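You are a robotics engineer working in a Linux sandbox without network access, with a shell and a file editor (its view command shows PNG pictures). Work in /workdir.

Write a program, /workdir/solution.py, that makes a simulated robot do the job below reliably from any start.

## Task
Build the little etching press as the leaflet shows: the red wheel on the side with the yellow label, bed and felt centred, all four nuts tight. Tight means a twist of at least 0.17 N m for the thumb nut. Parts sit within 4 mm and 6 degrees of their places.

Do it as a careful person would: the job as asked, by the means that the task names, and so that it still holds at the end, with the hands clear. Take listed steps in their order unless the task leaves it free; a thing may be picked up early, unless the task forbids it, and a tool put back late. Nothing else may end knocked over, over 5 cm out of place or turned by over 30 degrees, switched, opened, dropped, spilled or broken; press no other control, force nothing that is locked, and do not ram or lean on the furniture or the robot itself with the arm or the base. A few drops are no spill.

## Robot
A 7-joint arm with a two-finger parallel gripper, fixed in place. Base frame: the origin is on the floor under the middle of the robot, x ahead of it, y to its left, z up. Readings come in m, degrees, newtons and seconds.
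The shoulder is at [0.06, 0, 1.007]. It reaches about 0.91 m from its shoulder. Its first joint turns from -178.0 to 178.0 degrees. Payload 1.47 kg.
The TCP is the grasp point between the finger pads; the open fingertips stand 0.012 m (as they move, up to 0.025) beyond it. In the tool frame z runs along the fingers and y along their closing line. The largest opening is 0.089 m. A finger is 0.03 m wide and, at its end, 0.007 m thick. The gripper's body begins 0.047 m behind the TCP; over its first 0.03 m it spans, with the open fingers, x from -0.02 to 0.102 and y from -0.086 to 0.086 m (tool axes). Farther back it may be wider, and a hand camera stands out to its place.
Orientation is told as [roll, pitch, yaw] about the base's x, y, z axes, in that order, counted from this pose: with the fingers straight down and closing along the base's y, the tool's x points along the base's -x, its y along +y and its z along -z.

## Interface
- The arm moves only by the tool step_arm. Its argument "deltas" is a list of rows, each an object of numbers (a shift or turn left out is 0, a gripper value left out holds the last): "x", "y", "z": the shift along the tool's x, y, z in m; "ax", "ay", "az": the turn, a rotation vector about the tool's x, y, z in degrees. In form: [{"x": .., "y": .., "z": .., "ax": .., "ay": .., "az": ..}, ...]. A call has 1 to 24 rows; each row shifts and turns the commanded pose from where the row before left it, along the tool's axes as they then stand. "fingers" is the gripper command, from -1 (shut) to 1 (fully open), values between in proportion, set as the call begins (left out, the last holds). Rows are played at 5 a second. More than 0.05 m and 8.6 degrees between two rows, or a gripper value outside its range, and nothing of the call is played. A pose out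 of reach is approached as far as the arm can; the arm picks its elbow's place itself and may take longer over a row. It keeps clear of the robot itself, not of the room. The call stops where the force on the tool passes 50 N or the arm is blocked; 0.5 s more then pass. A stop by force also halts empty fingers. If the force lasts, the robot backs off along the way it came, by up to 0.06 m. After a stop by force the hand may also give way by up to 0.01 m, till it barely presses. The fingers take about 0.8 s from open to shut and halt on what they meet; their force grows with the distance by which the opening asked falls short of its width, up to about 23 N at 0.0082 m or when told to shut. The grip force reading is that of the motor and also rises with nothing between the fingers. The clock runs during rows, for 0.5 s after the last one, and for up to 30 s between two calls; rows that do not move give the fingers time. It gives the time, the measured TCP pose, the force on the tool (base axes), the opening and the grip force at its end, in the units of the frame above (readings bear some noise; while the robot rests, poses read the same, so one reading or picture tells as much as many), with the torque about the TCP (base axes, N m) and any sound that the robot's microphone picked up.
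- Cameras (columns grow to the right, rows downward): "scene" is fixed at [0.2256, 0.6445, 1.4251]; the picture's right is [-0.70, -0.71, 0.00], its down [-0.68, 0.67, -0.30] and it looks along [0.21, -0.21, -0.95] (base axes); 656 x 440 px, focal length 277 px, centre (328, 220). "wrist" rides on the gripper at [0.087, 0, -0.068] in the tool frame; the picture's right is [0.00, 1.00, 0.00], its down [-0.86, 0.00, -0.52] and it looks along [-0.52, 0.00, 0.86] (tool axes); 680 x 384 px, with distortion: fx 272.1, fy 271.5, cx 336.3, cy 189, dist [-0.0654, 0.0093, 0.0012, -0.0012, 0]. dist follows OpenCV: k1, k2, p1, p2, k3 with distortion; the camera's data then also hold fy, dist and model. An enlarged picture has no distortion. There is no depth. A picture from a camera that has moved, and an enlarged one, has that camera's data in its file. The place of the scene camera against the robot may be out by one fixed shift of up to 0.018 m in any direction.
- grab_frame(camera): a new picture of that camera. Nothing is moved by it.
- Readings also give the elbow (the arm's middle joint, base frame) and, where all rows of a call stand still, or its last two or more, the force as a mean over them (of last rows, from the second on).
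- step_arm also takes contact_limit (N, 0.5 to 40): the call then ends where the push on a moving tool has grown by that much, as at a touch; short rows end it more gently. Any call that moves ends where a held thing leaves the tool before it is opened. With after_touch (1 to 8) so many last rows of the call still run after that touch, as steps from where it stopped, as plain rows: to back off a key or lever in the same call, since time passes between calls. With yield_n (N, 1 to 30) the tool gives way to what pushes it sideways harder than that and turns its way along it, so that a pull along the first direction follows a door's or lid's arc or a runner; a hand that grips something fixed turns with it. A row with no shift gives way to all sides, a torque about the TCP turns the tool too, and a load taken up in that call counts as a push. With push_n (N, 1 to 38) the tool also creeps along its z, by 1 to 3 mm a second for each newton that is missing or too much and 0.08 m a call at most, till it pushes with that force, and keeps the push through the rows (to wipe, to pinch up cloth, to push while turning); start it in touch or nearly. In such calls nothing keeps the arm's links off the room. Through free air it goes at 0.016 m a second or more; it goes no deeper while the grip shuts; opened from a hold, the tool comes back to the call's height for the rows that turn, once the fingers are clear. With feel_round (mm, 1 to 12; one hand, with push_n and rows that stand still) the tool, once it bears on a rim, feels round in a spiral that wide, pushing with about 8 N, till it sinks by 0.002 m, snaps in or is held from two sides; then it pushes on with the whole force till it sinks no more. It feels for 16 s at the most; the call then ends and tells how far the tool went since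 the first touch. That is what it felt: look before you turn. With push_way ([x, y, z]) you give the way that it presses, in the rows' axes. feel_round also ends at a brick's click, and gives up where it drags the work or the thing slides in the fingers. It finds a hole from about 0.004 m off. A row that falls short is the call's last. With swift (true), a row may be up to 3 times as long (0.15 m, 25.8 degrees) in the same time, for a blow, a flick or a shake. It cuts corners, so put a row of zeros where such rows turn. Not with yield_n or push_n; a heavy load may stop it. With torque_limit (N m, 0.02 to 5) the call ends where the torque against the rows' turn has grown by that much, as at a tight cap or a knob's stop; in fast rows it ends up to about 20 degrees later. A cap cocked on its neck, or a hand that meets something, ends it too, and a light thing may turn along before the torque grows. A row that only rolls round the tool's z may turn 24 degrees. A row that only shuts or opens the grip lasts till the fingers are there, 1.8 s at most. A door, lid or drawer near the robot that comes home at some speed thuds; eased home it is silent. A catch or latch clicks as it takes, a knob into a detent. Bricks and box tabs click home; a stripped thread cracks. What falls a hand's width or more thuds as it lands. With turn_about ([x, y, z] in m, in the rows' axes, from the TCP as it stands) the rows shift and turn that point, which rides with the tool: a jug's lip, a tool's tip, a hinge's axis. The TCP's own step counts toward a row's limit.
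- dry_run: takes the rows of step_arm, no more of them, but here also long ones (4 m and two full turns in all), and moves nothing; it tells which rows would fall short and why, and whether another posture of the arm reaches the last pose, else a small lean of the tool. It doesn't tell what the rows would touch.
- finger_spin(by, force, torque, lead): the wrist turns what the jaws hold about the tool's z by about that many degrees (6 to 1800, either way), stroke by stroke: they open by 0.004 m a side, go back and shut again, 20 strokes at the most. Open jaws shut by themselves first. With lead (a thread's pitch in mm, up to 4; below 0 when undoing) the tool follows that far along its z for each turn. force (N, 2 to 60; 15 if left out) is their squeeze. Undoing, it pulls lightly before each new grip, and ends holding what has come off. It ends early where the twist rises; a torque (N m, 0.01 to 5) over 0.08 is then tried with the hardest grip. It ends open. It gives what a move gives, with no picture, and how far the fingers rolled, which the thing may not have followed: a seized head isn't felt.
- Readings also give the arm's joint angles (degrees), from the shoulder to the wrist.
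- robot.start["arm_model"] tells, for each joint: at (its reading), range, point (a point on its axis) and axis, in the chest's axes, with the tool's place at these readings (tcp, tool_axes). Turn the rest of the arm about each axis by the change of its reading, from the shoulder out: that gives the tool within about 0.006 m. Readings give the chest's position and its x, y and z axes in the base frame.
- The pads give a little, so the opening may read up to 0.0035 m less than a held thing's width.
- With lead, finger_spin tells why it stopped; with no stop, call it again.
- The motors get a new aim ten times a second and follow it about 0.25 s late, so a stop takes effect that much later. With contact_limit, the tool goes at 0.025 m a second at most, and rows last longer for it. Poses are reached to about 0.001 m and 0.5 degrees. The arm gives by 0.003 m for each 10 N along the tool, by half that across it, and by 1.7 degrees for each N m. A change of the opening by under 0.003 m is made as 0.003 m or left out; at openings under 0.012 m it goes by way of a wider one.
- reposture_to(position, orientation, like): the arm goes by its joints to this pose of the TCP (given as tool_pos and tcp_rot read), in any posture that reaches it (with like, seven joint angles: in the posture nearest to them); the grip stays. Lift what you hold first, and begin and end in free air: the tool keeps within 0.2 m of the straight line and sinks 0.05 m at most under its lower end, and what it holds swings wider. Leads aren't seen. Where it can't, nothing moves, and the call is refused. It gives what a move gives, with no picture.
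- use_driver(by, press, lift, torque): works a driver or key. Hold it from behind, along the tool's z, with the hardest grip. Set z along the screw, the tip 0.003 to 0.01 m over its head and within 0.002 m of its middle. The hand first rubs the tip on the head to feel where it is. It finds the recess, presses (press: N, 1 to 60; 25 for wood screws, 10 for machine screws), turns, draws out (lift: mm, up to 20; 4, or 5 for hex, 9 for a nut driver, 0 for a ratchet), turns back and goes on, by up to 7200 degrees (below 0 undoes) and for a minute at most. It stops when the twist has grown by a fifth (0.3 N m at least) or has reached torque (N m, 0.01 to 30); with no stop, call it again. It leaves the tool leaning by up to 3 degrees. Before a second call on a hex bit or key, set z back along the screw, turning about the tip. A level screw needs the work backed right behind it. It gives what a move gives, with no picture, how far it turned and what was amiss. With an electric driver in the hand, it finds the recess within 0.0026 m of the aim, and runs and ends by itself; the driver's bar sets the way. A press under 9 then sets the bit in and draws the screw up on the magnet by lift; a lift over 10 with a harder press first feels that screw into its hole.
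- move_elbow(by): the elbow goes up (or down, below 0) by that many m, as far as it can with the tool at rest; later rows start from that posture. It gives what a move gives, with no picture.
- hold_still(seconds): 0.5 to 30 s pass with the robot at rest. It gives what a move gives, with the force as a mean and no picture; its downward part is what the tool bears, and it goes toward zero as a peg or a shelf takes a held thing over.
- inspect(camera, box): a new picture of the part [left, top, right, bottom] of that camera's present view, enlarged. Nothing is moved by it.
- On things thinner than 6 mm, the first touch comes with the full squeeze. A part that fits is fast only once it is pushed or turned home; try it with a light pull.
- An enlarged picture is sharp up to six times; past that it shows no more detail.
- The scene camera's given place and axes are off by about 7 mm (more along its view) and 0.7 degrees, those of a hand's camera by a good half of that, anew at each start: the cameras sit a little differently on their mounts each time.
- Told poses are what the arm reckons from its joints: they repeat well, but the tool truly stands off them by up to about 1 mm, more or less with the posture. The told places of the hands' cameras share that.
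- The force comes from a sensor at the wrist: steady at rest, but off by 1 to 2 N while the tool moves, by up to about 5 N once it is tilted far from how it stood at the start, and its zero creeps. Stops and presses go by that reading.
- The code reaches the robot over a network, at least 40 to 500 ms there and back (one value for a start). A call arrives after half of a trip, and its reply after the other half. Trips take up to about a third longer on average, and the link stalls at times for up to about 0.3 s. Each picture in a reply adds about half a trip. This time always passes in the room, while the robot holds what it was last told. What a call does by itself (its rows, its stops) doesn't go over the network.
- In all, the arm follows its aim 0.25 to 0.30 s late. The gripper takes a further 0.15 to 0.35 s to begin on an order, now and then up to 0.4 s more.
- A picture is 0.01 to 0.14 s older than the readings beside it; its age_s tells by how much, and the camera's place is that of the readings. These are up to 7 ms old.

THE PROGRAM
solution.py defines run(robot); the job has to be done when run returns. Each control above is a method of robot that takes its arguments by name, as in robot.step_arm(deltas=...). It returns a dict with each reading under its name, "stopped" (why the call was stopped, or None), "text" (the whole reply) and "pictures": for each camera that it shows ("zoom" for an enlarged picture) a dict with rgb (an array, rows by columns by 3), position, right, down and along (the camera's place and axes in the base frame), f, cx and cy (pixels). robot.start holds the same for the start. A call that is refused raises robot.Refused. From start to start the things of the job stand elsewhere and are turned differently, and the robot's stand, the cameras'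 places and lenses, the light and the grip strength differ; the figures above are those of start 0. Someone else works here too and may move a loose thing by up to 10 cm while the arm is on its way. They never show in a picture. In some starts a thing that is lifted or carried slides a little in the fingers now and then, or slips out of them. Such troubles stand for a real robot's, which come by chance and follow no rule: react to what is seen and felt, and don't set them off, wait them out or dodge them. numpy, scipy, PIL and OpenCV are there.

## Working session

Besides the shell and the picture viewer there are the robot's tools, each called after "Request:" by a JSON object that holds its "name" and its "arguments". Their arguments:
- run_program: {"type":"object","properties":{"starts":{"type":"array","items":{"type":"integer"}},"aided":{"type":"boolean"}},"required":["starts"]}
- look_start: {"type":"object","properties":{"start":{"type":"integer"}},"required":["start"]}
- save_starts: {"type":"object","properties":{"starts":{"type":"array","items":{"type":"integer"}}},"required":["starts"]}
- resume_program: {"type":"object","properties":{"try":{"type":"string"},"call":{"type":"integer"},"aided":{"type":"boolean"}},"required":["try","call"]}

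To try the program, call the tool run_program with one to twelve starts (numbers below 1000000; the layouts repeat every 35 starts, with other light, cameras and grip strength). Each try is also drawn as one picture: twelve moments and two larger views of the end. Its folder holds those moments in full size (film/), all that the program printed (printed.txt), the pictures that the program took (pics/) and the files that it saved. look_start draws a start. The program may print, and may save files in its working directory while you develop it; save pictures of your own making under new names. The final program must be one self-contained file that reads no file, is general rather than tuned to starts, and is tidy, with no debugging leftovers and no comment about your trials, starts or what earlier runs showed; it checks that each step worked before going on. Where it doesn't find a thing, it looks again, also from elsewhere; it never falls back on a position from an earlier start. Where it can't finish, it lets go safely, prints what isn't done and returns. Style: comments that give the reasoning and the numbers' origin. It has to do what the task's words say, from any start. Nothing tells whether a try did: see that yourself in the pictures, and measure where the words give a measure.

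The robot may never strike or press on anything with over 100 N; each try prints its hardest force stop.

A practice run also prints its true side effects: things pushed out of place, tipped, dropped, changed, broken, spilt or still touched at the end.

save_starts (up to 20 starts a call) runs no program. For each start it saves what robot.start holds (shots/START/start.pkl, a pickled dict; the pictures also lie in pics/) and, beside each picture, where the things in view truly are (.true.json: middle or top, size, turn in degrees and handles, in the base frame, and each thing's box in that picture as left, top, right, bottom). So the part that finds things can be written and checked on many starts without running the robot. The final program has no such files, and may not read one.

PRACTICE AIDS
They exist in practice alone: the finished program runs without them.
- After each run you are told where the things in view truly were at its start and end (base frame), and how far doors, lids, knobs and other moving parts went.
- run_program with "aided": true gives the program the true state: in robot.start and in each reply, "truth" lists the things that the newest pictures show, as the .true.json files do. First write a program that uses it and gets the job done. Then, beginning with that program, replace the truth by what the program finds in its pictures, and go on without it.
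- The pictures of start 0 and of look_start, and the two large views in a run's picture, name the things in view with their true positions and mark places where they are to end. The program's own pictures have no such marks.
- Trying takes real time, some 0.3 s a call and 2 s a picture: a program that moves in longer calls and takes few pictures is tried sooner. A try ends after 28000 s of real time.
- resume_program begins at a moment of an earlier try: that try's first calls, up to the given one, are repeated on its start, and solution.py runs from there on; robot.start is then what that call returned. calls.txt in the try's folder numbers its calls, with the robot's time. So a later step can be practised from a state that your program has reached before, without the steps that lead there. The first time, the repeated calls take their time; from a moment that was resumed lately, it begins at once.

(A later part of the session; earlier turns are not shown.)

View /workdir/runs/016_start8/film.png

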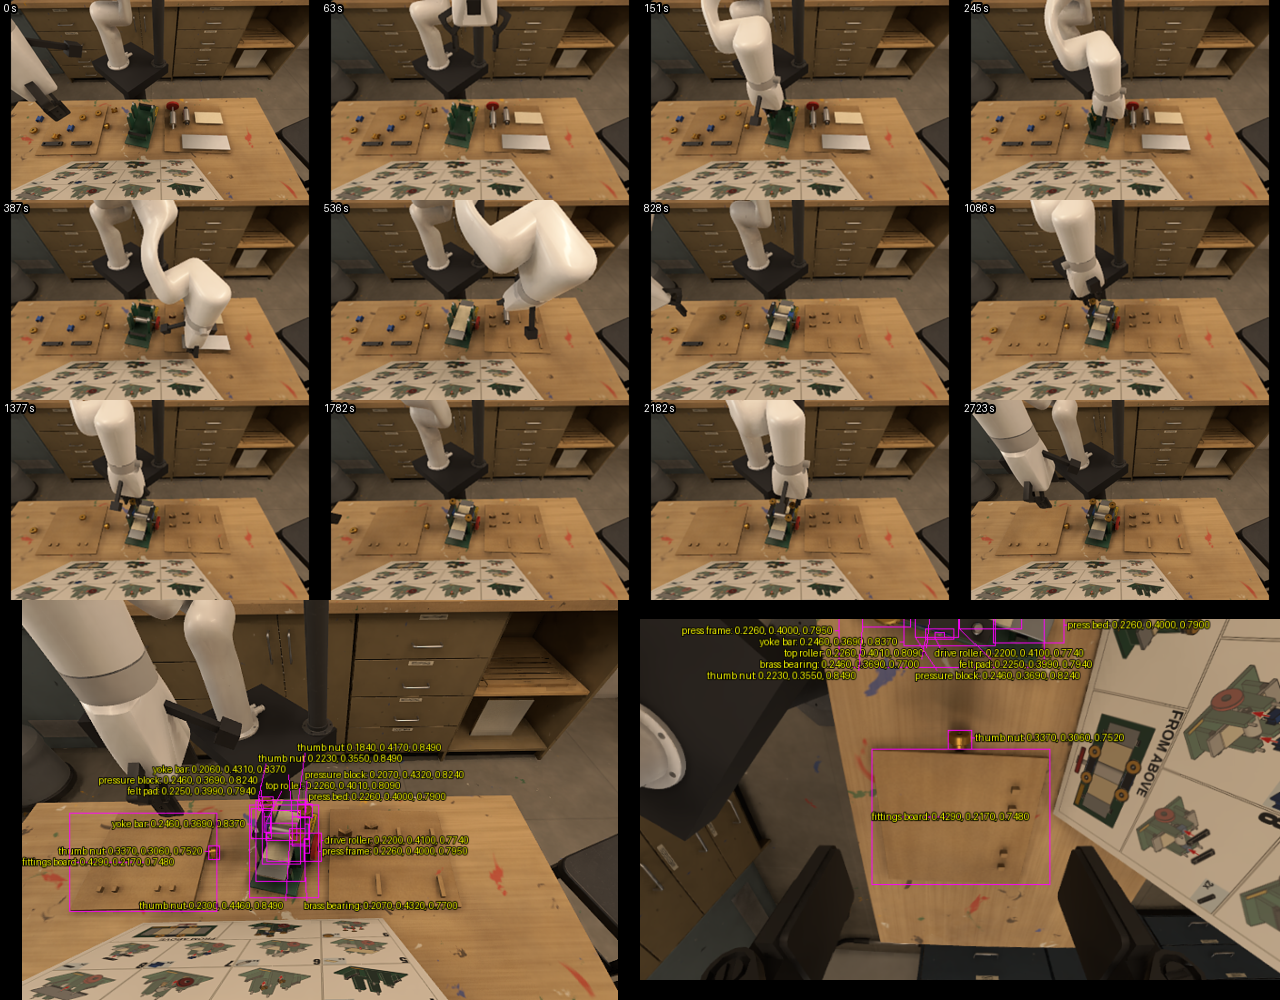

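```bash
cd /workdir && wc -l dev/[a-l]_*.py dev/x_debug.py && cat dev/a_geom.py dev/c_shapes.py
```

```text
   275 dev/a_geom.py
   292 dev/b_view.py
   129 dev/c_shapes.py
   234 dev/d_search.py
    46 dev/d_tcalib.py
   201 dev/e_arm.py
   205 dev/f_world.py
   283 dev/g_scout.py
   236 dev/h_plan.py
   339 dev/i_fit.py
   133 dev/x_debug.py
  2373 total
import collections
import contextlib
import copy
import functools
import itertools

import cv2
import numpy as np
from scipy.ndimage import map_coordinates, maximum_filter1d
from scipy.spatial import ConvexHull, KDTree
from scipy.spatial.transform import Rotation

# ---------------------------------------------------------------------------
# Poses are 4 x 4 matrices. Lengths are in mm and angles in degrees; only the
# Arm and View classes see the robot's metres.
# ---------------------------------------------------------------------------
X, Y, Z = np.eye(3)


def unit(v):
    v = np.asarray(v, float)
    return v / np.maximum(np.linalg.norm(v, axis=-1, keepdims=True), 1e-12)


def shift(x=0.0, y=0.0, z=0.0):
    T = np.eye(4)
    T[:3, 3] = x, y, z
    return T


def turn(axis, degrees):
    T = np.eye(4)
    T[:3, :3] = cv2.Rodrigues(unit(axis) * np.radians(degrees))[0]
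    return T


def pose(R, p):
    """One pose, or a row of them."""
    T = np.zeros(np.broadcast_shapes(np.shape(R)[:-2], np.shape(p)[:-1]) + (4, 4))
    T[..., :3, :3], T[..., :3, 3], T[..., 3, 3] = R, p, 1
    return T


def inv(T):
    return pose(T[:3, :3].T, -T[:3, :3].T @ T[:3, 3])


def about(point, T):
    """The turn T, made about that point."""
    return shift(*point) @ T @ shift(*-np.asarray(point))


def apply(T, points):
    return np.asarray(points, float) @ T[:3, :3].T + T[:3, 3]


def rotvec(R):
    return np.degrees(Rotation.from_matrix(R[:3, :3]).as_rotvec())


def angle(a, b):
    return float(np.degrees(np.arccos(np.clip(unit(a) @ unit(b), -1, 1))))


def heading(v):
    return float(np.degrees(np.arctan2(v[1], v[0])))


def wrap(degrees):
    return (degrees + 180) % 360 - 180


def gap(A, B):
    """Distance and angle between two poses."""
    return np.linalg.norm(A[:3, 3] - B[:3, 3]), np.linalg.norm(rotvec(inv(A) @ B))


def nudged(T, step):
    """T shifted by step[:3] and turned about its own origin by step[3:] (rad), in outer axes."""
    return pose(cv2.Rodrigues(np.array(step[3:6]))[0] @ T[:3, :3], T[:3, 3] + step[:3])


def aligning(a, b):
    """The shortest turn that takes direction a to direction b."""
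    axis = np.cross(a, b)
    if np.linalg.norm(axis) < 1e-9:
        axis = np.cross(a, [0.3, 0.5, 0.8])
    return turn(axis, angle(a, b))


def blend(A, B, share):
    """The pose that lies this share of the way from A to B."""
    step = np.r_[B[:3, 3] - A[:3, 3], np.radians(rotvec(B @ inv(A)))]
    return nudged(A, step * share)


def sphere_points(count):
    """Evenly spread directions (a Fibonacci spiral)."""
    z = 1 - (2 * np.arange(count) + 1) / count
    phi = np.arange(count) * np.pi * (3 - np.sqrt(5))
    return np.c_[np.sqrt(1 - z * z) * np.cos(phi), np.sqrt(1 - z * z) * np.sin(phi), z]


DIRECTIONS = sphere_points(300)  # about 12 degrees apart


# ---------------------------------------------------------------------------
# Shapes: every thing is a union of convex solids, each given by its corners.
# ---------------------------------------------------------------------------
def box(xs, ys, zs):
    """All points with these coordinates: the corners of a box, or a lattice."""
    return np.stack(np.meshgrid(xs, ys, zs, indexing="ij"), -1).reshape(-1, 3).astype(float)


def lathe(profile, sides=24):
    """A convex solid of revolution about z from (radius, z) pairs."""
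    phi = np.arange(sides) * 2 * np.pi / sides
    return np.array([(r * np.cos(a), r * np.sin(a), z) for r, z in profile for a in phi])


def prism(outline, axis, a, b):
    """A flat outline drawn out from a to b along the axis with that number."""
    return np.array([np.insert(np.array(p, float), axis, t) for p in outline for t in (a, b)])


def mirrored(solids, *axes):
    for axis in axes:
        solids = solids + [s * (1 - 2 * axis) for s in solids]
    return solids


class Solids:
    """A union of convex solids, as half-spaces, for distance and sight tests."""

    def __init__(self, solids):
        hulls = [ConvexHull(corners) for corners in solids]
        planes = [np.float32(np.unique(hull.equations.round(5) + 0.0, axis=0)) for hull in hulls]
        self.pieces = [(p, hull.min_bound[:, None], hull.max_bound[:, None]) for p, hull in zip(planes, hulls)]
        self.planes = np.vstack(planes)
        self.first = np.cumsum([0] + [len(p) for p in planes[:-1]])
        self.each, self.corners = solids, np.vstack(solids)
        self.low, self.high = self.corners.min(0), self.corners.max(0)
        self.middle = (self.low + self.high) / 2
        self.radius = np.linalg.norm(self.corners - self.middle, axis=1).max()

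    def heights(self, points):
        return self.planes[:, :3] @ np.asarray(points, np.float32).T + self.planes[:, 3:]

    def distance(self, points, reach=2.0):
        """Below 0 inside; outside it exceeds neither the true distance nor reach."""
        found = np.full(len(points), reach, np.float32)
        near = np.flatnonzero(((points > self.low - reach) & (points < self.high + reach)).all(1))
        columns = np.ascontiguousarray(points[near].T, np.float32)
        for planes, low, high in self.pieces if len(near) else ():
            close = ((columns > low - reach) & (columns < high + reach)).all(0)
            index = near[close]
            found[index] = np.minimum(found[index], (planes[:, :3] @ columns[:, close] + planes[:, 3:]).max(0))
        return found

    def hides(self, points, eye):
        """Which points have a solid between themselves and the eye.

        The solids are shrunk by 0.2 mm, so that no edge hides itself.
        """
        near, far = self.heights(points) + 0.2, self.heights([eye]) + 0.2
        with np.errstate(divide="ignore", invalid="ignore"):
            cut = near / (near - far)
        enter = np.where(near > 0, np.where(far < 0, cut, 2), 0)
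        leave = np.where((near <= 0) & (far > 0), cut, 1)
        return (np.maximum.reduceat(enter, self.first) < np.minimum.reduceat(leave, self.first)).any(0)


def in_sight(points, eye, things):
    """Which points none of the (solids, pose) pairs hides from the eye."""
    shown = np.ones(len(points), bool)
    for solids, T in things:
        index, back = np.flatnonzero(shown), inv(T)
        local, origin = apply(back, points[index]), apply(back, eye)
        near = np.linalg.norm(np.cross(unit(local - origin), solids.middle - origin), axis=1) < solids.radius
        if near.any():
            shown[index[near]] = ~solids.hides(local[near], origin)
    return shown


class Shape(Solids):
    """A thing's solids, with sample points on its edges and on its faces.

    paints: (colour, solids) pairs, the most telling colour first.
    marks: (closed outline, face normal) pairs for holes, which show as edges
    but do not change the solid.
    flips: the axes about which half a turn leaves the thing as it was.
    axis: its axis, if it is round.
    rests: the directions that point down when it lies at rest, the usual one first.
    widths: its width along x, y and z where the jaws can take it that way, else 0.
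    weight: in N, where that matters.
    """

    def __init__(self, name, paints, marks=(), spacing=2.0, flips=(), axis=None, rests=(-Z,), widths=(), weight=0):
        self.painted = [(corners, colour) for colour, solids in paints for corners in solids]
        super().__init__([corners for corners, _ in self.painted])
        self.name, self.axis, self.rests, self.widths, self.weight = name, axis, unit(rests), widths, weight
        self.paints = tuple(colour for colour, _ in paints)
        self.twins = np.array([np.eye(4)] + [about(self.middle, turn(a, 180)) for a in flips])
        self.spins = np.array([np.eye(4)] if axis is None else [turn(axis, a) for a in range(0, 360, 15)])
        self._aspects = {}
        edges, skin = [], []
        random = np.random.default_rng(0)
        for colour, (_, solids) in enumerate(paints):
            for corners in solids:
                hull = ConvexHull(corners)
                normals = hull.equations[:, :3]
                for i, triangle in enumerate(hull.simplices):
                    for k, j in enumerate(hull.neighbors[i]):
                        if i < j and normals[i] @ normals[j] < 0.9999:
                            edges.append((*corners[np.delete(triangle, k)], normals[i], normals[j]))
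                    a, b, c = corners[triangle]
                    area = np.linalg.norm(np.cross(b - a, c - a)) / 2
                    count = int(area / (1.5 * spacing) ** 2 + random.random())
                    skin += [(w @ corners[triangle], normals[i], colour) for w in random.dirichlet([1] * 3, count)]
        points, normals, colours = (np.array(column) for column in zip(*skin))
        bare = self.distance(points + 0.3 * normals) > 0.1
        self.skin, self.skin_normal, self.skin_paint = points[bare], normals[bare], colours[bare]

        point, along, left, right = self._sample(edges, spacing)
        # Where two solids meet flush there is no edge to be seen: of a ring of
        # points round it, about half or all then lie inside the union.
        phi = (np.arange(24) + 0.5) * np.pi / 12
        ring = np.cos(phi)[:, None, None] * left + np.sin(phi)[:, None, None] * np.cross(along, left)
        inside = np.array([self.distance(point + 0.2 * r) < 0 for r in ring]).sum(0)
        smooth = (left * right).sum(1) > 0.92
        keep = np.where(smooth, inside < 14, (np.abs(inside - 12) > 0) & (inside < 23))
        columns = [c[keep] for c in (point, along, left, right, smooth)]
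        if marks:
            drawn = self._sample([(a, b, n, n) for outline, n in marks
                                  for a, b in zip(outline, np.roll(outline, 1, 0))], spacing / 1.5)
            drawn.append(np.zeros(len(drawn[0]), bool))
            columns = [np.concatenate(pair) for pair in zip(columns, drawn)]
        self.point, self.along, self.left, self.right, self.smooth = columns
        self.cloud = np.vstack([self.skin, self.point])

    @staticmethod
    def _sample(edges, spacing):
        rows, owed = [], 0.5
        for a, b, left, right in edges:
            owed += np.linalg.norm(b - a) / spacing
            count, owed = int(owed), owed % 1
            rows += [(a + (b - a) * (k + 0.5) / count, unit(b - a), left, right) for k in range(count)]
        return [np.array(column) for column in zip(*rows)]

    def keep_edges(self, keep):
        self.point, self.along, self.left, self.right, self.smooth = (
            column[keep] for column in (self.point, self.along, self.left, self.right, self.smooth))

    def seen_edges(self, eye):
        """The edge samples that show from the eye (given in the thing's own axes).

        A round surface has an edge only where it turns away from the eye.
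        """
        sight = unit(eye - self.point)
        left, right = (self.left * sight).sum(1), (self.right * sight).sum(1)
        index = np.flatnonzero(np.where(self.smooth, left * right < 0, np.maximum(left, right) > 0.05))
        return index[~self.hides(self.point[index], eye)]

    def seen_skin(self, eye):
        index = np.flatnonzero((self.skin_normal * unit(eye - self.skin)).sum(1) > 0.2)
        return index[~self.hides(self.skin[index], eye)]

    def aspect(self, k):
        """An even choice of the edge and face samples that show from DIRECTIONS[k]."""
        if k not in self._aspects:
            eye = self.middle + DIRECTIONS[k] * (300 + 2 * self.radius)
            self._aspects[k] = [np.resize(index if len(index) else 0, count) if len(index) < count
                                else index[np.arange(count) * len(index) // count]
                                for index, count in ((self.seen_edges(eye), 96), (self.seen_skin(eye), 48))]
        return self._aspects[k]


# ---------------------------------------------------------------------------
# The kit. All sizes were measured by fitting these shapes to close pictures.
# Standing parts have their origin in the middle of their underside, rollers
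# in the middle of their barrel.
# ---------------------------------------------------------------------------
CHEEK_Y, STUD_X = 37.0, 27.0  # middle of a cheek, and of a stud
SLOT_Z, REST_Z, POST_Z, STUD_Z = 21.5, 46.5, 93.0, 109.0  # slot floor, bed rests, cheek tops, stud tips
BOARD_Z, RISER_Z = 8.0, 17.0


def frame_shape():
    """The bed runs along x, and the yellow label lies on the side of -y."""
    post = prism([(8.45, 9.6), (36, 9.6), (36, POST_Z), (10.3, POST_Z), (8.45, 89.7)], 1, 32.05, 41.95)
    sill = box((-8.45, 8.45), (32.05, 41.95), (9.6, SLOT_Z))
    rest = box((61.2, 70.8), (-32.8, 32.8), (9.6, REST_Z - 5))
    pad = box((61.2, 70.8), (-32.8, 32.8), (REST_Z - 5, REST_Z))
    lip = prism([(27.5, REST_Z), (32.8, REST_Z), (32.8, 50.9), (29.8, 50.9)], 0, 61.2, 70.8)
    stud = lathe([(3, POST_Z), (3, STUD_Z - 2), (2, STUD_Z)], 18) + (STUD_X, CHEEK_Y, 0)
    base = box((-94.4, 94.4), (-45.4, 45.4), (3.2, 9.6))
    label = box((42.9, 91.2), (-45.1, -34), (9.5, 9.95))
    return Shape("frame", [("green", [base] + mirrored([post], X, Y) + mirrored([sill], Y) + mirrored([rest], X)),
                           ("grey", mirrored([pad], X) + mirrored([lip, stud], X, Y)), ("yellow", [label])], spacing=3)


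def slider_shape(name, colour, notched):
    """A body that fits the slot, between two flanges that are chamfered underneath."""
    top = 8 if notched else 16
    flange = prism([(6.6, 0), (8.5, 0), (8.5, top), (5.5, top), (5.5, 1.9)], 0, -12, 12)
    solids = mirrored([flange], Y) + [box((-8, 8), (-5.5, 5.5), (0, top))]
    if notched:
        ear = prism([(4.3, 8), (12, 8), (12, 16), (7.2, 16), (4.3, 12.4)], 1, 5.5, 8.5)
        wall = prism([(4.3, 8), (8, 8), (8, 16), (7.2, 16), (4.3, 12.4)], 1, -5.5, 5.5)
        solids += mirrored([ear], X, Y) + mirrored([wall], X)
    return Shape(name, [(colour, solids)], spacing=1, flips=[Z], rests=(-Z, X, -X, Y, -Y, Z), widths=(24, 17, 16))


def drum(radius, a, b, chamfer=1.2, sides=24):
    """A cylinder along y from a to b."""
    profile = [(radius - chamfer, a), (radius, a + chamfer), (radius, b - chamfer), (radius - chamfer, b)]
    return lathe(profile, sides)[:, [0, 2, 1]]


def hole(radius, x, z):
    return lathe([(radius, z)]) + (x, 0, 0), Z if z else -Z


def slab_shape(name, colour, length, width, height, rests=(-Z, Z), **more):
    slab = box((-length / 2, length / 2), (-width / 2, width / 2), (0, height))
    return Shape(name, [(colour, [slab])], flips=(X, Y, Z), rests=rests, **more)


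def roller_board_shape():
    """The board with two V cradles for each roller and two risers each for bed and felt."""
    solids = [box((-120, 120), (-105, 105), (0, BOARD_Z))]
    for x, middle, top in ((32, -35, 24), (88, -15, 32)):
        half = prism([(0, BOARD_Z), (14, BOARD_Z), (14, top), (12, top), (0, top - 9)], 1, 17, 23)
        solids += [s + (x, middle, 0) for s in mirrored([half], X, Y)]
    for x, y, reach in ((-60, -35, 35), (-30, 69.5, 55)):
        solids += [s + (x, y, 0) for s in mirrored([box((reach - 4, reach + 4), (-20, 20), (BOARD_Z, RISER_Z))], X)]
    return Shape("roller board", [("wood", solids)], spacing=3)


def fittings_board_shape():
    """The board with two risers for each yoke bar."""
    risers = [box((x - 3, x + 3), (65, 75), (BOARD_Z, RISER_Z)) for x in (39, 67)]
    board = box((-110, 110), (-105, 105), (0, BOARD_Z))
    return Shape("fittings board", [("wood", [board] + mirrored(risers, X))], spacing=3)


def rounded(half, low, high, radius):
    """The outline of a plate with round corners."""
    return [(side * (half - radius + radius * np.cos(a)), z)
            for side in (-1, 1) for a in np.radians([0, 30, 60, 90])
            for z in (high - radius + radius * np.sin(a), low + radius - radius * np.sin(a))]


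FRAME = frame_shape()
BEARING = slider_shape("bearing", "brass", True)
BLOCK = slider_shape("pressure block", "blue", False)
BARREL = drum(13, -27.2, 27.2, sides=36)
DRIVE = Shape("drive roller", [("red", [drum(27, -66.2, -56.2, sides=48)]),
                               ("grey", [BARREL, drum(3.7, -56.2, 46.7, 0.5), drum(7.4, -69.2, -66.2, 0.5)])],
              spacing=1.5, axis=Y, widths=(26, 0, 0), weight=3)
ROLLER = Shape("top roller", [("grey", [BARREL, drum(3.7, -42, 42, 0.5)] + mirrored([drum(7.8, 33.1, 41.1)], Y))],
               spacing=1.5, flips=[Z], axis=Y, widths=(26, 0, 0), weight=2.5)
BED = slab_shape("bed", "grey", 170, 54, 6, spacing=3, widths=(0, 54, 0), weight=1.5)
FELT = slab_shape("felt", "cream", 110, 52, 2.8, spacing=2.5, widths=(0, 52, 0))
YOKE = slab_shape("yoke bar", "grey", 72, 14, 7.8, rests=(-Z, Y, -Y, Z), spacing=1.5, widths=(72, 14, 8),
                  marks=[hole(3.7, x, z) for x in (-27.2, 27.2) for z in (0, 7.8)])
NUT = Shape("thumb nut", [("brass", [lathe([(12.5, 6), (12.5, 14), (11.55, 15)], 36), lathe([(8.1, 0), (8.1, 6)])])],
            [hole(4.35, 0, 15), hole(4.35, 0, 0)], 1, axis=Z, rests=(-Z, X, Z), widths=(0, 25, 15))
ROLLER_BOARD, FITTINGS_BOARD = roller_board_shape(), fittings_board_shape()
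# The leaflet's panel leans back from its foot, which is taken as the origin.
LEAFLET = Shape("leaflet", [("paper", [prism([(0, 0), (3, 0), (155, 264), (152, 264)], 0, -212, 212)])], spacing=6)


def fingertip(opening):
    """How far the fingertips stand beyond the TCP. Each finger swings on a 55 mm link."""
    return np.sqrt(55 ** 2 - (opening / 2 - 8.9) ** 2) - 29.6


def finger_shape(opening):
    """Both fingers in tool axes, exactly enough to calibrate the camera on: a pad on a plate."""
    pad = prism(rounded(14.6, -35, -1.5, 2.6), 1, 0.05, 2.15)
    plate = prism(rounded(15.8, -36, 0, 3.85), 1, 2.15, 7.1)
    solids = mirrored([s + (0, opening / 2, fingertip(opening)) for s in (pad, plate)], Y)
    shape = Shape("fingers", [("grey", solids)], spacing=1)
    shape.keep_edges(shape.point[:, 2] > fingertip(opening) - 28)  # farther back the links join in
    return shape


@functools.lru_cache(None)
def hand(opening, whole=True):
    """The hand's outer form in tool axes: all of it, or only the jaws that its camera sees."""
    y, z = opening / 2, fingertip(opening)
    pad = box((-14.6, 14.6), (y, y + 3), (z - 36, z - 1.5))
    plate = prism([(-15.8, z - 36), (-15.8, z - 2.3), (-13.5, z), (13.5, z), (15.8, z - 2.3), (15.8, z - 36)],
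                  1, y + 2.15, y + 7.1)
    back = prism([(y + 5, z - 8), (y + 7.1, z - 8), (y + 14.2, z - 12), (y + 20, z - 44), (y + 5, z - 44)], 0, -8, 8)
    link = prism([(y + 3, z - 36), (y + 20, z - 36), (y + 42, z - 46), (y + 42, z - 66), (50, -77), (0, -47)],
                 0, -20, 20)
    palm = box((-20, 20), (-52, 52), (-77, -47))
    body = np.vstack([box((-20, 20), (-52, 52), (-77,)), box((-42, 42), (-55, 55), (-110, -160))])
    wrist = lathe([(50, -160), (65, -200), (65, -310)], 12)
    camera = box((68, 103), (-22, 22), (-90, -50))
    strut = np.vstack([box((68, 103), (-12, 12), (-90, -70)), box((20,), (-12, 12), (-150, -90))])
    return Solids(mirrored([pad, plate, back, link], Y) + ([palm, body, wrist, camera, strut] if whole else []))
```

```bash
cd /workdir && cat dev/e_arm.py dev/f_world.py
```

```text
# ---------------------------------------------------------------------------
# The arm
# ---------------------------------------------------------------------------
DOWN = np.diag([-1.0, 1.0, -1.0])  # the tool's axes at tcp_rot = 0
WIDE = 89  # the jaws' largest opening


class Mishap(Exception):
    """Something near spot is not as it was thought to be: look again before going on."""

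    def __init__(self, what, spot=None):
        super().__init__(what)
        self.spot = spot


class Arm:
    """The robot's controls in poses and mm, and a model of what the arm reaches."""

    def __init__(self, robot):
        self.robot = robot
        start, model = robot.start, robot.start["arm_model"]
        chest = pose(np.array(start["chest axes"]).T, 1000 * np.array(start["chest position"]))
        self.rest = np.radians(model["at"])
        self.pivots = apply(chest, 1000 * np.array(model["point"]))
        self.axes = unit(model["axis"]) @ chest[:3, :3].T
        self.rest_tool = chest @ pose(np.array(model["tool_axes"]).T, 1000 * np.array(model["tcp"]))
        self.shoulder = self.pivots[1]
        self.aim = np.eye(4)
        self.read(start)
        wrist = start["pictures"]["wrist"]
        self.lens = wrist["f"], np.array([wrist["cx"], wrist["cy"]]), np.array(wrist["rgb"].shape[1::-1])
        self.mount, self.wood = np.eye(4), WOOD
        self.camera, self.pictures = inv(self.tool) @ View(wrist, self.mount, self.wood).told, 1

    def call(self, control, **arguments):
        try:
            return getattr(self.robot, control)(**arguments)
        except self.robot.Refused as refusal:
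            self.aim = self.tool
            raise Mishap(f"{control} was refused ({refusal})", self.tool[:3, 3]) from None

    def read(self, reply):
        """Take in a reply. aim is the commanded pose, from which the next rows count."""
        R = Rotation.from_euler("xyz", reply["tcp_rot"], degrees=True).as_matrix()
        self.tool = pose(R @ DOWN, 1000 * np.array(reply["tool_pos"]))
        self.opening = 1000 * reply["grip_width"]
        self.force, self.moment = np.array(reply["force"]), np.array(reply["moment"])
        self.joints = np.array(reply["joint angles"])
        self.stopped = reply.get("stopped") or ""
        # Readings are noisier than the sum of the rows, but a stop voids that sum.
        distance, degrees = gap(self.aim, self.tool)
        self.aim = blend(self.aim, self.tool, 1 if self.stopped or distance > 3 or degrees > 1.5 else 0.2)

    def forward(self, joints):
        """The tool's poses, and their Jacobians, for rows of joint angles (rad)."""
        T, axes, pivots = np.tile(np.eye(4), (len(joints), 1, 1)), [], []
        for axis, pivot, change in zip(self.axes, self.pivots, (joints - self.rest).T):
            axes.append(T[:, :3, :3] @ axis)
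            pivots.append(T[:, :3, :3] @ pivot + T[:, :3, 3])
            R = Rotation.from_rotvec(change[:, None] * axis).as_matrix()
            T = T @ pose(R, pivot - R @ pivot)
        T = T @ self.rest_tool
        return T, np.concatenate([np.cross(axes, T[:, :3, 3] - pivots), axes], 2).transpose(1, 2, 0)

    def solve(self, tools):
        """Joint angles (degrees) for a row of poses, with the elbow up; nan where out of reach."""
        x, z, out = tools[:, :3, 0], tools[:, :3, 2], tools[:, :3, 3] - self.shoulder
        level = x + x[:, 2:] / (1 - z[:, 2:]) * (z - Z)  # the tool's x, once its z is turned straight down
        joints = np.tile(np.radians([0.0, 10, 0, 100, 0, 75, 0]), (len(tools), 1))
        joints[:, 0] = np.arctan2(out[:, 1], out[:, 0])
        joints[:, 6] = joints[:, 0] - np.arctan2(level[:, 1], level[:, 0])
        # A radian counts like 300 mm, about the length of the hand.
        # The third joint, which swings the elbow out, is made dear to use.
        weight, cost = np.repeat([1 / 300, 1], 3), 1e-3 * np.diag([1, 1, 30, 1, 1, 1, 1])
        todo = np.arange(len(tools))
        for _ in range(14):
            if not len(todo):
                break
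            now, J = self.forward(joints[todo])
            twist = np.cross(now[:, :3, :3], tools[todo, :3, :3], axis=1).sum(2) / 2
            miss = weight * np.c_[tools[todo, :3, 3] - now[:, :3, 3], twist]
            Jt = J.transpose(0, 2, 1) * weight
            step = np.linalg.solve(Jt @ Jt.transpose(0, 2, 1) + cost, Jt @ miss[..., None])[..., 0]
            joints[todo] += step / np.maximum(1, np.abs(step).max(1, keepdims=True) / 0.6)
            todo = todo[np.abs(miss).max(1) > 1e-3]
        joints[todo] = np.nan
        return wrap(np.degrees(joints))

    def strain(self, tools):
        """For a row of poses: 0 where easy, 1 at the edge of what is used, inf beyond."""
        q = self.solve(tools).T
        # The arm is straight at an elbow angle of 24 degrees; near that, and near
        # the end of a joint's range, it swings its elbow about or falls short.
        share = np.max([(abs(q[0]) - 150) / 20, (75 - q[3]) / 35, (q[3] - 140) / 22, (abs(q[4]) - 40) / 40,
                        (20 - q[5]) / 50, (q[5] - 125) / 30, (abs(q[6]) - 120) / 42], 0)
        return np.where(share <= 1, np.maximum(share, 0), np.inf)

    def play(self, poses, stride=40, settle=1, **options):
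        """Move through the poses in straight lines, stride mm a row. False if the move was stopped.

        Rows stay a little under the robot's limits of 50 mm and 8.6 degrees.
        """
        aims = [self.aim]
        for goal in poses:
            begin, (distance, degrees) = aims[-1], gap(aims[-1], goal)
            count = int(max(distance / stride, degrees / 8)) + 1
            aims += [blend(begin, goal, (k + 1) / count) for k in range(count)]
        aims = aims[1:] + aims[-1:] * settle
        for first in range(0, len(aims), 24):
            rows = []
            for aim in aims[first:first + 24]:
                # An arm that has fallen behind catches up row by row. And since the robot
                # rounds each row to 0.1 mm, what is lost is carried over to the next.
                distance, degrees = gap(self.aim, aim)
                step = inv(self.aim) @ blend(self.aim, aim, 1 / max(1, distance / 49, degrees / 8.4))
                mm, degrees = step[:3, 3].round(1), rotvec(step).round(1)
                self.aim = self.aim @ nudged(np.eye(4), np.r_[mm, np.radians(degrees)])
                rows.append(dict(zip(("x", "y", "z", "ax", "ay", "az"), map(float, (*mm / 1000, *degrees)))))
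            self.read(self.call("step_arm", deltas=rows, **options))
            if self.stopped:
                return False
        return True

    def swing(self, goal):
        """Poses on the straight line from here to the goal, turned as the joints would turn the hand."""
        end = self.solve(goal[None])[0]
        end = np.where(np.isnan(end), self.joints, end)
        count = int(max(np.abs(end - self.joints).max() / 8, gap(self.aim, goal)[0] / 35)) + 2
        path = self.forward(np.radians(np.linspace(self.joints, end, count)))[0]
        path[:, :3, 3] = np.linspace(self.aim[:3, 3], goal[:3, 3], count)
        path[0], path[-1] = self.aim, goal
        return path

    def fingers(self, opening):
        """Drive the fingers to an opening in mm, and wait till they are there."""
        self.play([], settle=3, fingers=float(np.clip(opening / 44.4 - 1, -1, 1)))

    def pause(self):
        """Let the arm come to rest, so that the force reads true."""
        self.read(self.call("hold_still", seconds=0.5))

    def spin(self, **options):
        self.read(self.call("finger_spin", **options))
        self.aim = self.tool

    def picture(self, pixel, zoom):
        """An enlarged wrist picture round that pixel of the whole view."""
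        size = self.lens[2]
        half = size / zoom / 2
        middle = np.clip(pixel, half, size - half)
        corners = [int(round(v)) for v in (*(middle - half), *(middle + half))]
        reply = self.call("inspect", camera="wrist", box=corners)
        view = View(reply["pictures"]["zoom"], self.mount, self.wood)
        # The camera's told place is steadier than the tool's reading. So the offset
        # between the two is averaged, and the tool's pose is taken from the camera's.
        self.pictures += 1
        self.camera = blend(self.camera, inv(self.tool) @ view.told, 1 / self.pictures)
        view.tool, view.opening = view.told @ inv(self.camera), self.opening
        view.blockers = [(hand(round(self.opening), False), view.tool)]
        return view

    def picture_of(self, points, room=1.25):
        """The most enlarged picture (6 times at most) that holds all the points."""
        f, centre, size = self.lens
        local = apply(inv(self.tool @ self.camera @ self.mount), points)
        flat = local[:, :2] / np.maximum(local[:, 2:], 1e-3)
        barrel = 1 - 0.06 * np.minimum((flat ** 2).sum(1, keepdims=True), 2)  # the lens's k1
        pixels = np.clip(centre + f * flat * barrel, 0, size)
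        low, high = pixels.min(0), pixels.max(0)
        return self.picture((low + high) / 2, np.clip(np.min(size / (room * (high - low) + 1)), 1, 6))

    def panorama(self):
        """One sharp picture of all that lies beyond the open fingertips, from six enlarged ones."""
        f, centre, size = 780.0, np.array([1000.0, 550.0]), (2000, 760)
        canvas, gains = np.zeros((size[1], size[0], 3), np.float32), np.zeros(size[::-1], np.float32)
        for spot in itertools.product((0.5, 0.17, 0.83), (0.505, 0.17)):
            tile = self.picture(self.lens[2] * spot, 2.9)
            warp = np.c_[f / tile.f * np.eye(2), centre - f / tile.f * tile.centre]
            rgb = cv2.warpAffine(tile.rgb, warp, size, borderMode=cv2.BORDER_REPLICATE)
            covered = cv2.warpAffine(np.ones_like(tile.rgb[..., 0]), warp, size) > 0
            # Each tile has its own exposure; the overlap tells by how much it differs.
            old, new = covered & (gains > 0), covered & (gains == 0)
            gain = (canvas[old].sum() + 1) / (rgb[old].sum() + 1)
            canvas[new], gains[new] = gain * rgb[new], gain
        # Away from the seams each tile gets its exposure back, so that bright places stay in range.
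        canvas /= cv2.blur(np.where(gains > 0, gains, 1), (301, 301))[..., None]
        return tile.redrawn(np.uint8(np.minimum(canvas, 255)), f, centre)

    def viewpoint(self, target, distance, side, slant, lean=20):
        """The tool pose from which the camera sees target at that distance.

        side is the direction, seen from the target, in which the camera lies and
        slant the angle of the line of sight from the vertical. lean is the angle
        between that line and the fingers, 31 for the middle of the picture; less
        keeps the target farther from the fingertips.
        """
        R = (turn(Z, side) @ turn(Y, 180 + slant - lean) @ turn(Z, 180))[:3, :3]
        eye = target + distance * (turn(Z, side) @ turn(Y, slant))[:3, 2]
        return pose(R, eye - R @ self.camera[:3, 3])


# ---------------------------------------------------------------------------
# What is known of the bench, and moving clear of it
# ---------------------------------------------------------------------------
class Seat:
    """A part's place in the frame's axes. It may be let go up to drop mm above it."""

    def __init__(self, shape, x, y, z, drop):
        self.shape, self.pose, self.drop = shape, shift(x, y, z), drop


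# The leaflet's steps in their order. Each height is the sum of the parts below.
# The slot is deeper than the fingers are long, so a bearing slides the last bit by
# itself; and the lips beside the bed keep the fingers from going all the way down.
# The nuts go on crosswise, so that each yoke bar is soon held.
SEATS = [
    *(Seat(BEARING, 0, y, SLOT_Z, 12) for y in (CHEEK_Y, -CHEEK_Y)),
    Seat(DRIVE, 0, 0, 33.5, 2),
    Seat(BED, 0, 0, REST_Z, 6),
    Seat(FELT, 0, 0, 52.5, 6),
    Seat(ROLLER, 0, 0, 68.5, 2),
    *(Seat(BLOCK, 0, y, 76.5, 4) for y in (CHEEK_Y, -CHEEK_Y)),
    *(Seat(YOKE, 0, y, POST_Z, 4) for y in (CHEEK_Y, -CHEEK_Y)),
    *(Seat(NUT, i * STUD_X, j * CHEEK_Y, 101, 0) for i, j in ((1, 1), (-1, -1), (1, -1), (-1, 1))),
]

# Where the boards' risers and cradles take the larger parts.
HOMES = {BED: (ROLLER_BOARD, [(-30, 69.5, RISER_Z)]), FELT: (ROLLER_BOARD, [(-60, -35, RISER_Z)]),
         ROLLER: (ROLLER_BOARD, [(32, -35, 30)]), DRIVE: (ROLLER_BOARD, [(88, -15, 38)]),
         YOKE: (FITTINGS_BOARD, [(-53, 70, RISER_Z), (53, 70, RISER_Z)])}


class Thing:
    """A shape at a pose; it unpacks as that pair."""

    def __init__(self, shape, T, score=0.0):
        self.shape, self.pose, self.score = shape, T, score
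        self.seat = None  # the seat that it has been seen in
        self.width = None  # the width by which it is held
        self.tight = False
        self.tries = 0

    def __iter__(self):
        return iter((self.shape, self.pose))

    @property
    def middle(self):
        return apply(self.pose, self.shape.middle)

    def offset(self, goal):
        """By how many mm and degrees it is off that pose, as far as its symmetry lets one tell."""
        shape, local = self.shape, inv(goal) @ self.pose
        degrees = min(gap(local, S)[1] if shape.axis is None else angle((local @ S)[:3, :3] @ shape.axis, shape.axis)
                      for S in shape.twins)
        return np.linalg.norm(apply(local, shape.middle) - shape.middle), degrees


def clearance(body, T, things, reach):
    """The distance from the body at T to the nearest of the things, up to reach."""
    least = reach
    for shape, U in things:
        local = inv(T) @ U
        if body.distance(apply(local, [shape.middle]), shape.radius + reach)[0] < shape.radius + reach - 0.1:
            least = min(least, body.distance(apply(local, shape.cloud), reach).min(),
                        shape.distance(apply(inv(local), body.corners), reach).min())
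    return least


class World:
    """The things found so far."""

    def __init__(self):
        self.bench = 750.0  # a usual table height, till the frame has been measured
        self.top = None  # the bench top's corners in the leaflet's axes
        self.fixtures = {}  # the frame, the leaflet and the boards, by shape
        self.parts = []
        self.load = None  # the part in the jaws, with its pose in tool axes
        self.blocked = []  # tool poses on the way to which the hand has met something unknown

    @property
    def frame(self):
        return self.fixtures[FRAME].pose

    def things(self, but=None):
        return [thing for thing in (*self.fixtures.values(), *self.parts) if thing is not but]

    def loose(self, but=None):
        return [part for part in self.parts if not part.seat and part is not but]

    def missing(self, shape):
        known = [part for part in (*self.parts, self.load) if part and part.shape is shape]
        return sum(seat.shape is shape for seat in SEATS) - len(known)

    def on_bench(self, shape, T):
        """Whether a part could lie there: over the bench top, and not behind the leaflet."""
        leaflet, corners = self.fixtures[LEAFLET].pose, apply(T, shape.corners)
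        middle = apply(inv(leaflet) @ T, shape.middle)[:2]
        return ((middle > self.top.min(0)[:2]).all() and (middle < self.top.max(0)[:2]).all()
                and corners[:, 2].min() > self.bench - 8
                and in_sight(corners + 3 * Z, apply(leaflet, (0, -300, 300)), [(LEAFLET, leaflet)]).all())

    def move_frame(self, T):
        change = T @ inv(self.frame)
        self.fixtures[FRAME].pose = T
        for part in self.parts:
            if part.seat:
                part.pose = change @ part.pose

    def room(self, body, T, reach, but=None):
        """How far the body at T is from the bench and from all things on it, up to reach."""
        return min(apply(T, body.corners)[:, 2].min() - self.bench, clearance(body, T, self.things(but), reach))

    def over(self, shape, T, but):
        """A loose part that keeps the shape from going straight up from T or down to it, if any."""
        points = np.vstack([apply(shift(z=rise) @ T, shape.cloud) for rise in (5, 12, 25, 45, 70)])
        for other in self.loose(but):
            if other.shape.distance(apply(inv(other.pose), points)).min() < -1.5:
                return other
        return None


class Pilot:
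    """Moves the hand, and what it holds, clear of all known things."""

    def __init__(self, arm, world):
        self.arm, self.world = arm, world

    def bodies(self, tool, opening=None):
        load = self.world.load
        return [(hand(opening or round(self.arm.opening)), tool)] + ([(load.shape, tool @ load.pose)] if load else [])

    def room(self, tool, reach, opening=None):
        return min(self.world.room(body, T, reach) for body, T in self.bodies(tool, opening))

    def lifted(self, tool, height):
        """The pose raised, if need be, till nothing of the hand is under that height above the bench."""
        lowest = min(apply(T, body.corners)[:, 2].min() for body, T in self.bodies(tool))
        return shift(z=max(0, self.world.bench + height - lowest)) @ tool

    def hover(self, tool, margin, opening=None):
        """The lowest pose straight over that one which can be reached from above with margin to spare."""
        rise = self.lifted(tool, STUD_Z + 10 + margin)[2, 3] - tool[2, 3]
        while rise > 0:
            spare = self.room(shift(z=rise) @ tool, margin + 20, opening) - margin
            if spare < 1:
                break
            rise = max(0, rise - spare)
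        return shift(z=rise) @ tool

    def cruising(self, tool):
        """The pose raised to a height at which the hand may travel.

        The empty hand stays above the frame's height, in case something has been
        moved. A load is carried low, so that it does not go far if it slips.
        Till the leaflet is found, the hand stays above that too.
        """
        tool = self.lifted(tool, 300 if LEAFLET not in self.world.fixtures else 65 if self.world.load else 120)
        while (room := self.room(tool, 18)) < 17:
            tool = shift(z=max(17 - room, 6)) @ tool
        return tool

    def travel(self, goal):
        """Go up, across and down to the goal."""
        arm = self.arm
        path = arm.swing(goal)
        heights = maximum_filter1d([self.cruising(T)[2, 3] for T in path], 3)
        path[:, 2, 3] = np.minimum(np.maximum.accumulate(heights), np.maximum.accumulate(heights[::-1])[::-1])
        # What has been raised out of reach is drawn in toward the shoulder.
        for _ in range(10):
            far = np.isnan(arm.solve(path)[:, 0])
            path[far, :2, 3] += 8 * unit(arm.shoulder[:2] - path[far, :2, 3])
        # A pose given twice makes a row of rest, which keeps the arm from cutting that corner.
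        self.go([path[0], *path, path[-1], goal], 20 if self.world.load else 40)

    def go(self, poses, stride):
        """Move through free air, and make sure that the hand has got there."""
        arm = self.arm
        for _ in range(3):
            arm.play(poses, stride)
            self.check_load()
            if arm.stopped:
                raise Mishap(f"a move was stopped ({arm.stopped})", arm.tool[:3, 3])
            distance, degrees = gap(arm.tool, poses[-1])
            if distance < 1.2 and degrees < 0.7:
                return
            arm.aim, poses, stride = arm.tool, poses[-1:], 10
        if distance > 4 or degrees > 3:
            raise Mishap("the arm fell short of a pose", arm.tool[:3, 3])

    def check_load(self):
        """Raise a Mishap, and forget the load, if it has left the jaws."""
        arm, part = self.arm, self.world.load
        if part and ("left the tool" in arm.stopped or arm.opening < part.width - 4.5):
            self.world.load = None
            raise Mishap(f"the {part.shape.name} slipped from the jaws", arm.tool[:3, 3])

    def withdraw(self):
        """Draw the open jaws back along themselves, rise till there is room, and open them wide."""
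        arm = self.arm
        if self.room(arm.tool, 12, WIDE) < 12:
            arm.play([arm.aim @ shift(z=-25)], stride=4, settle=0, contact_limit=10)
            arm.play([self.hover(arm.aim, 12, WIDE)], stride=5, settle=0, contact_limit=10)
        if arm.opening < WIDE - 3:
            arm.fingers(WIDE)
```

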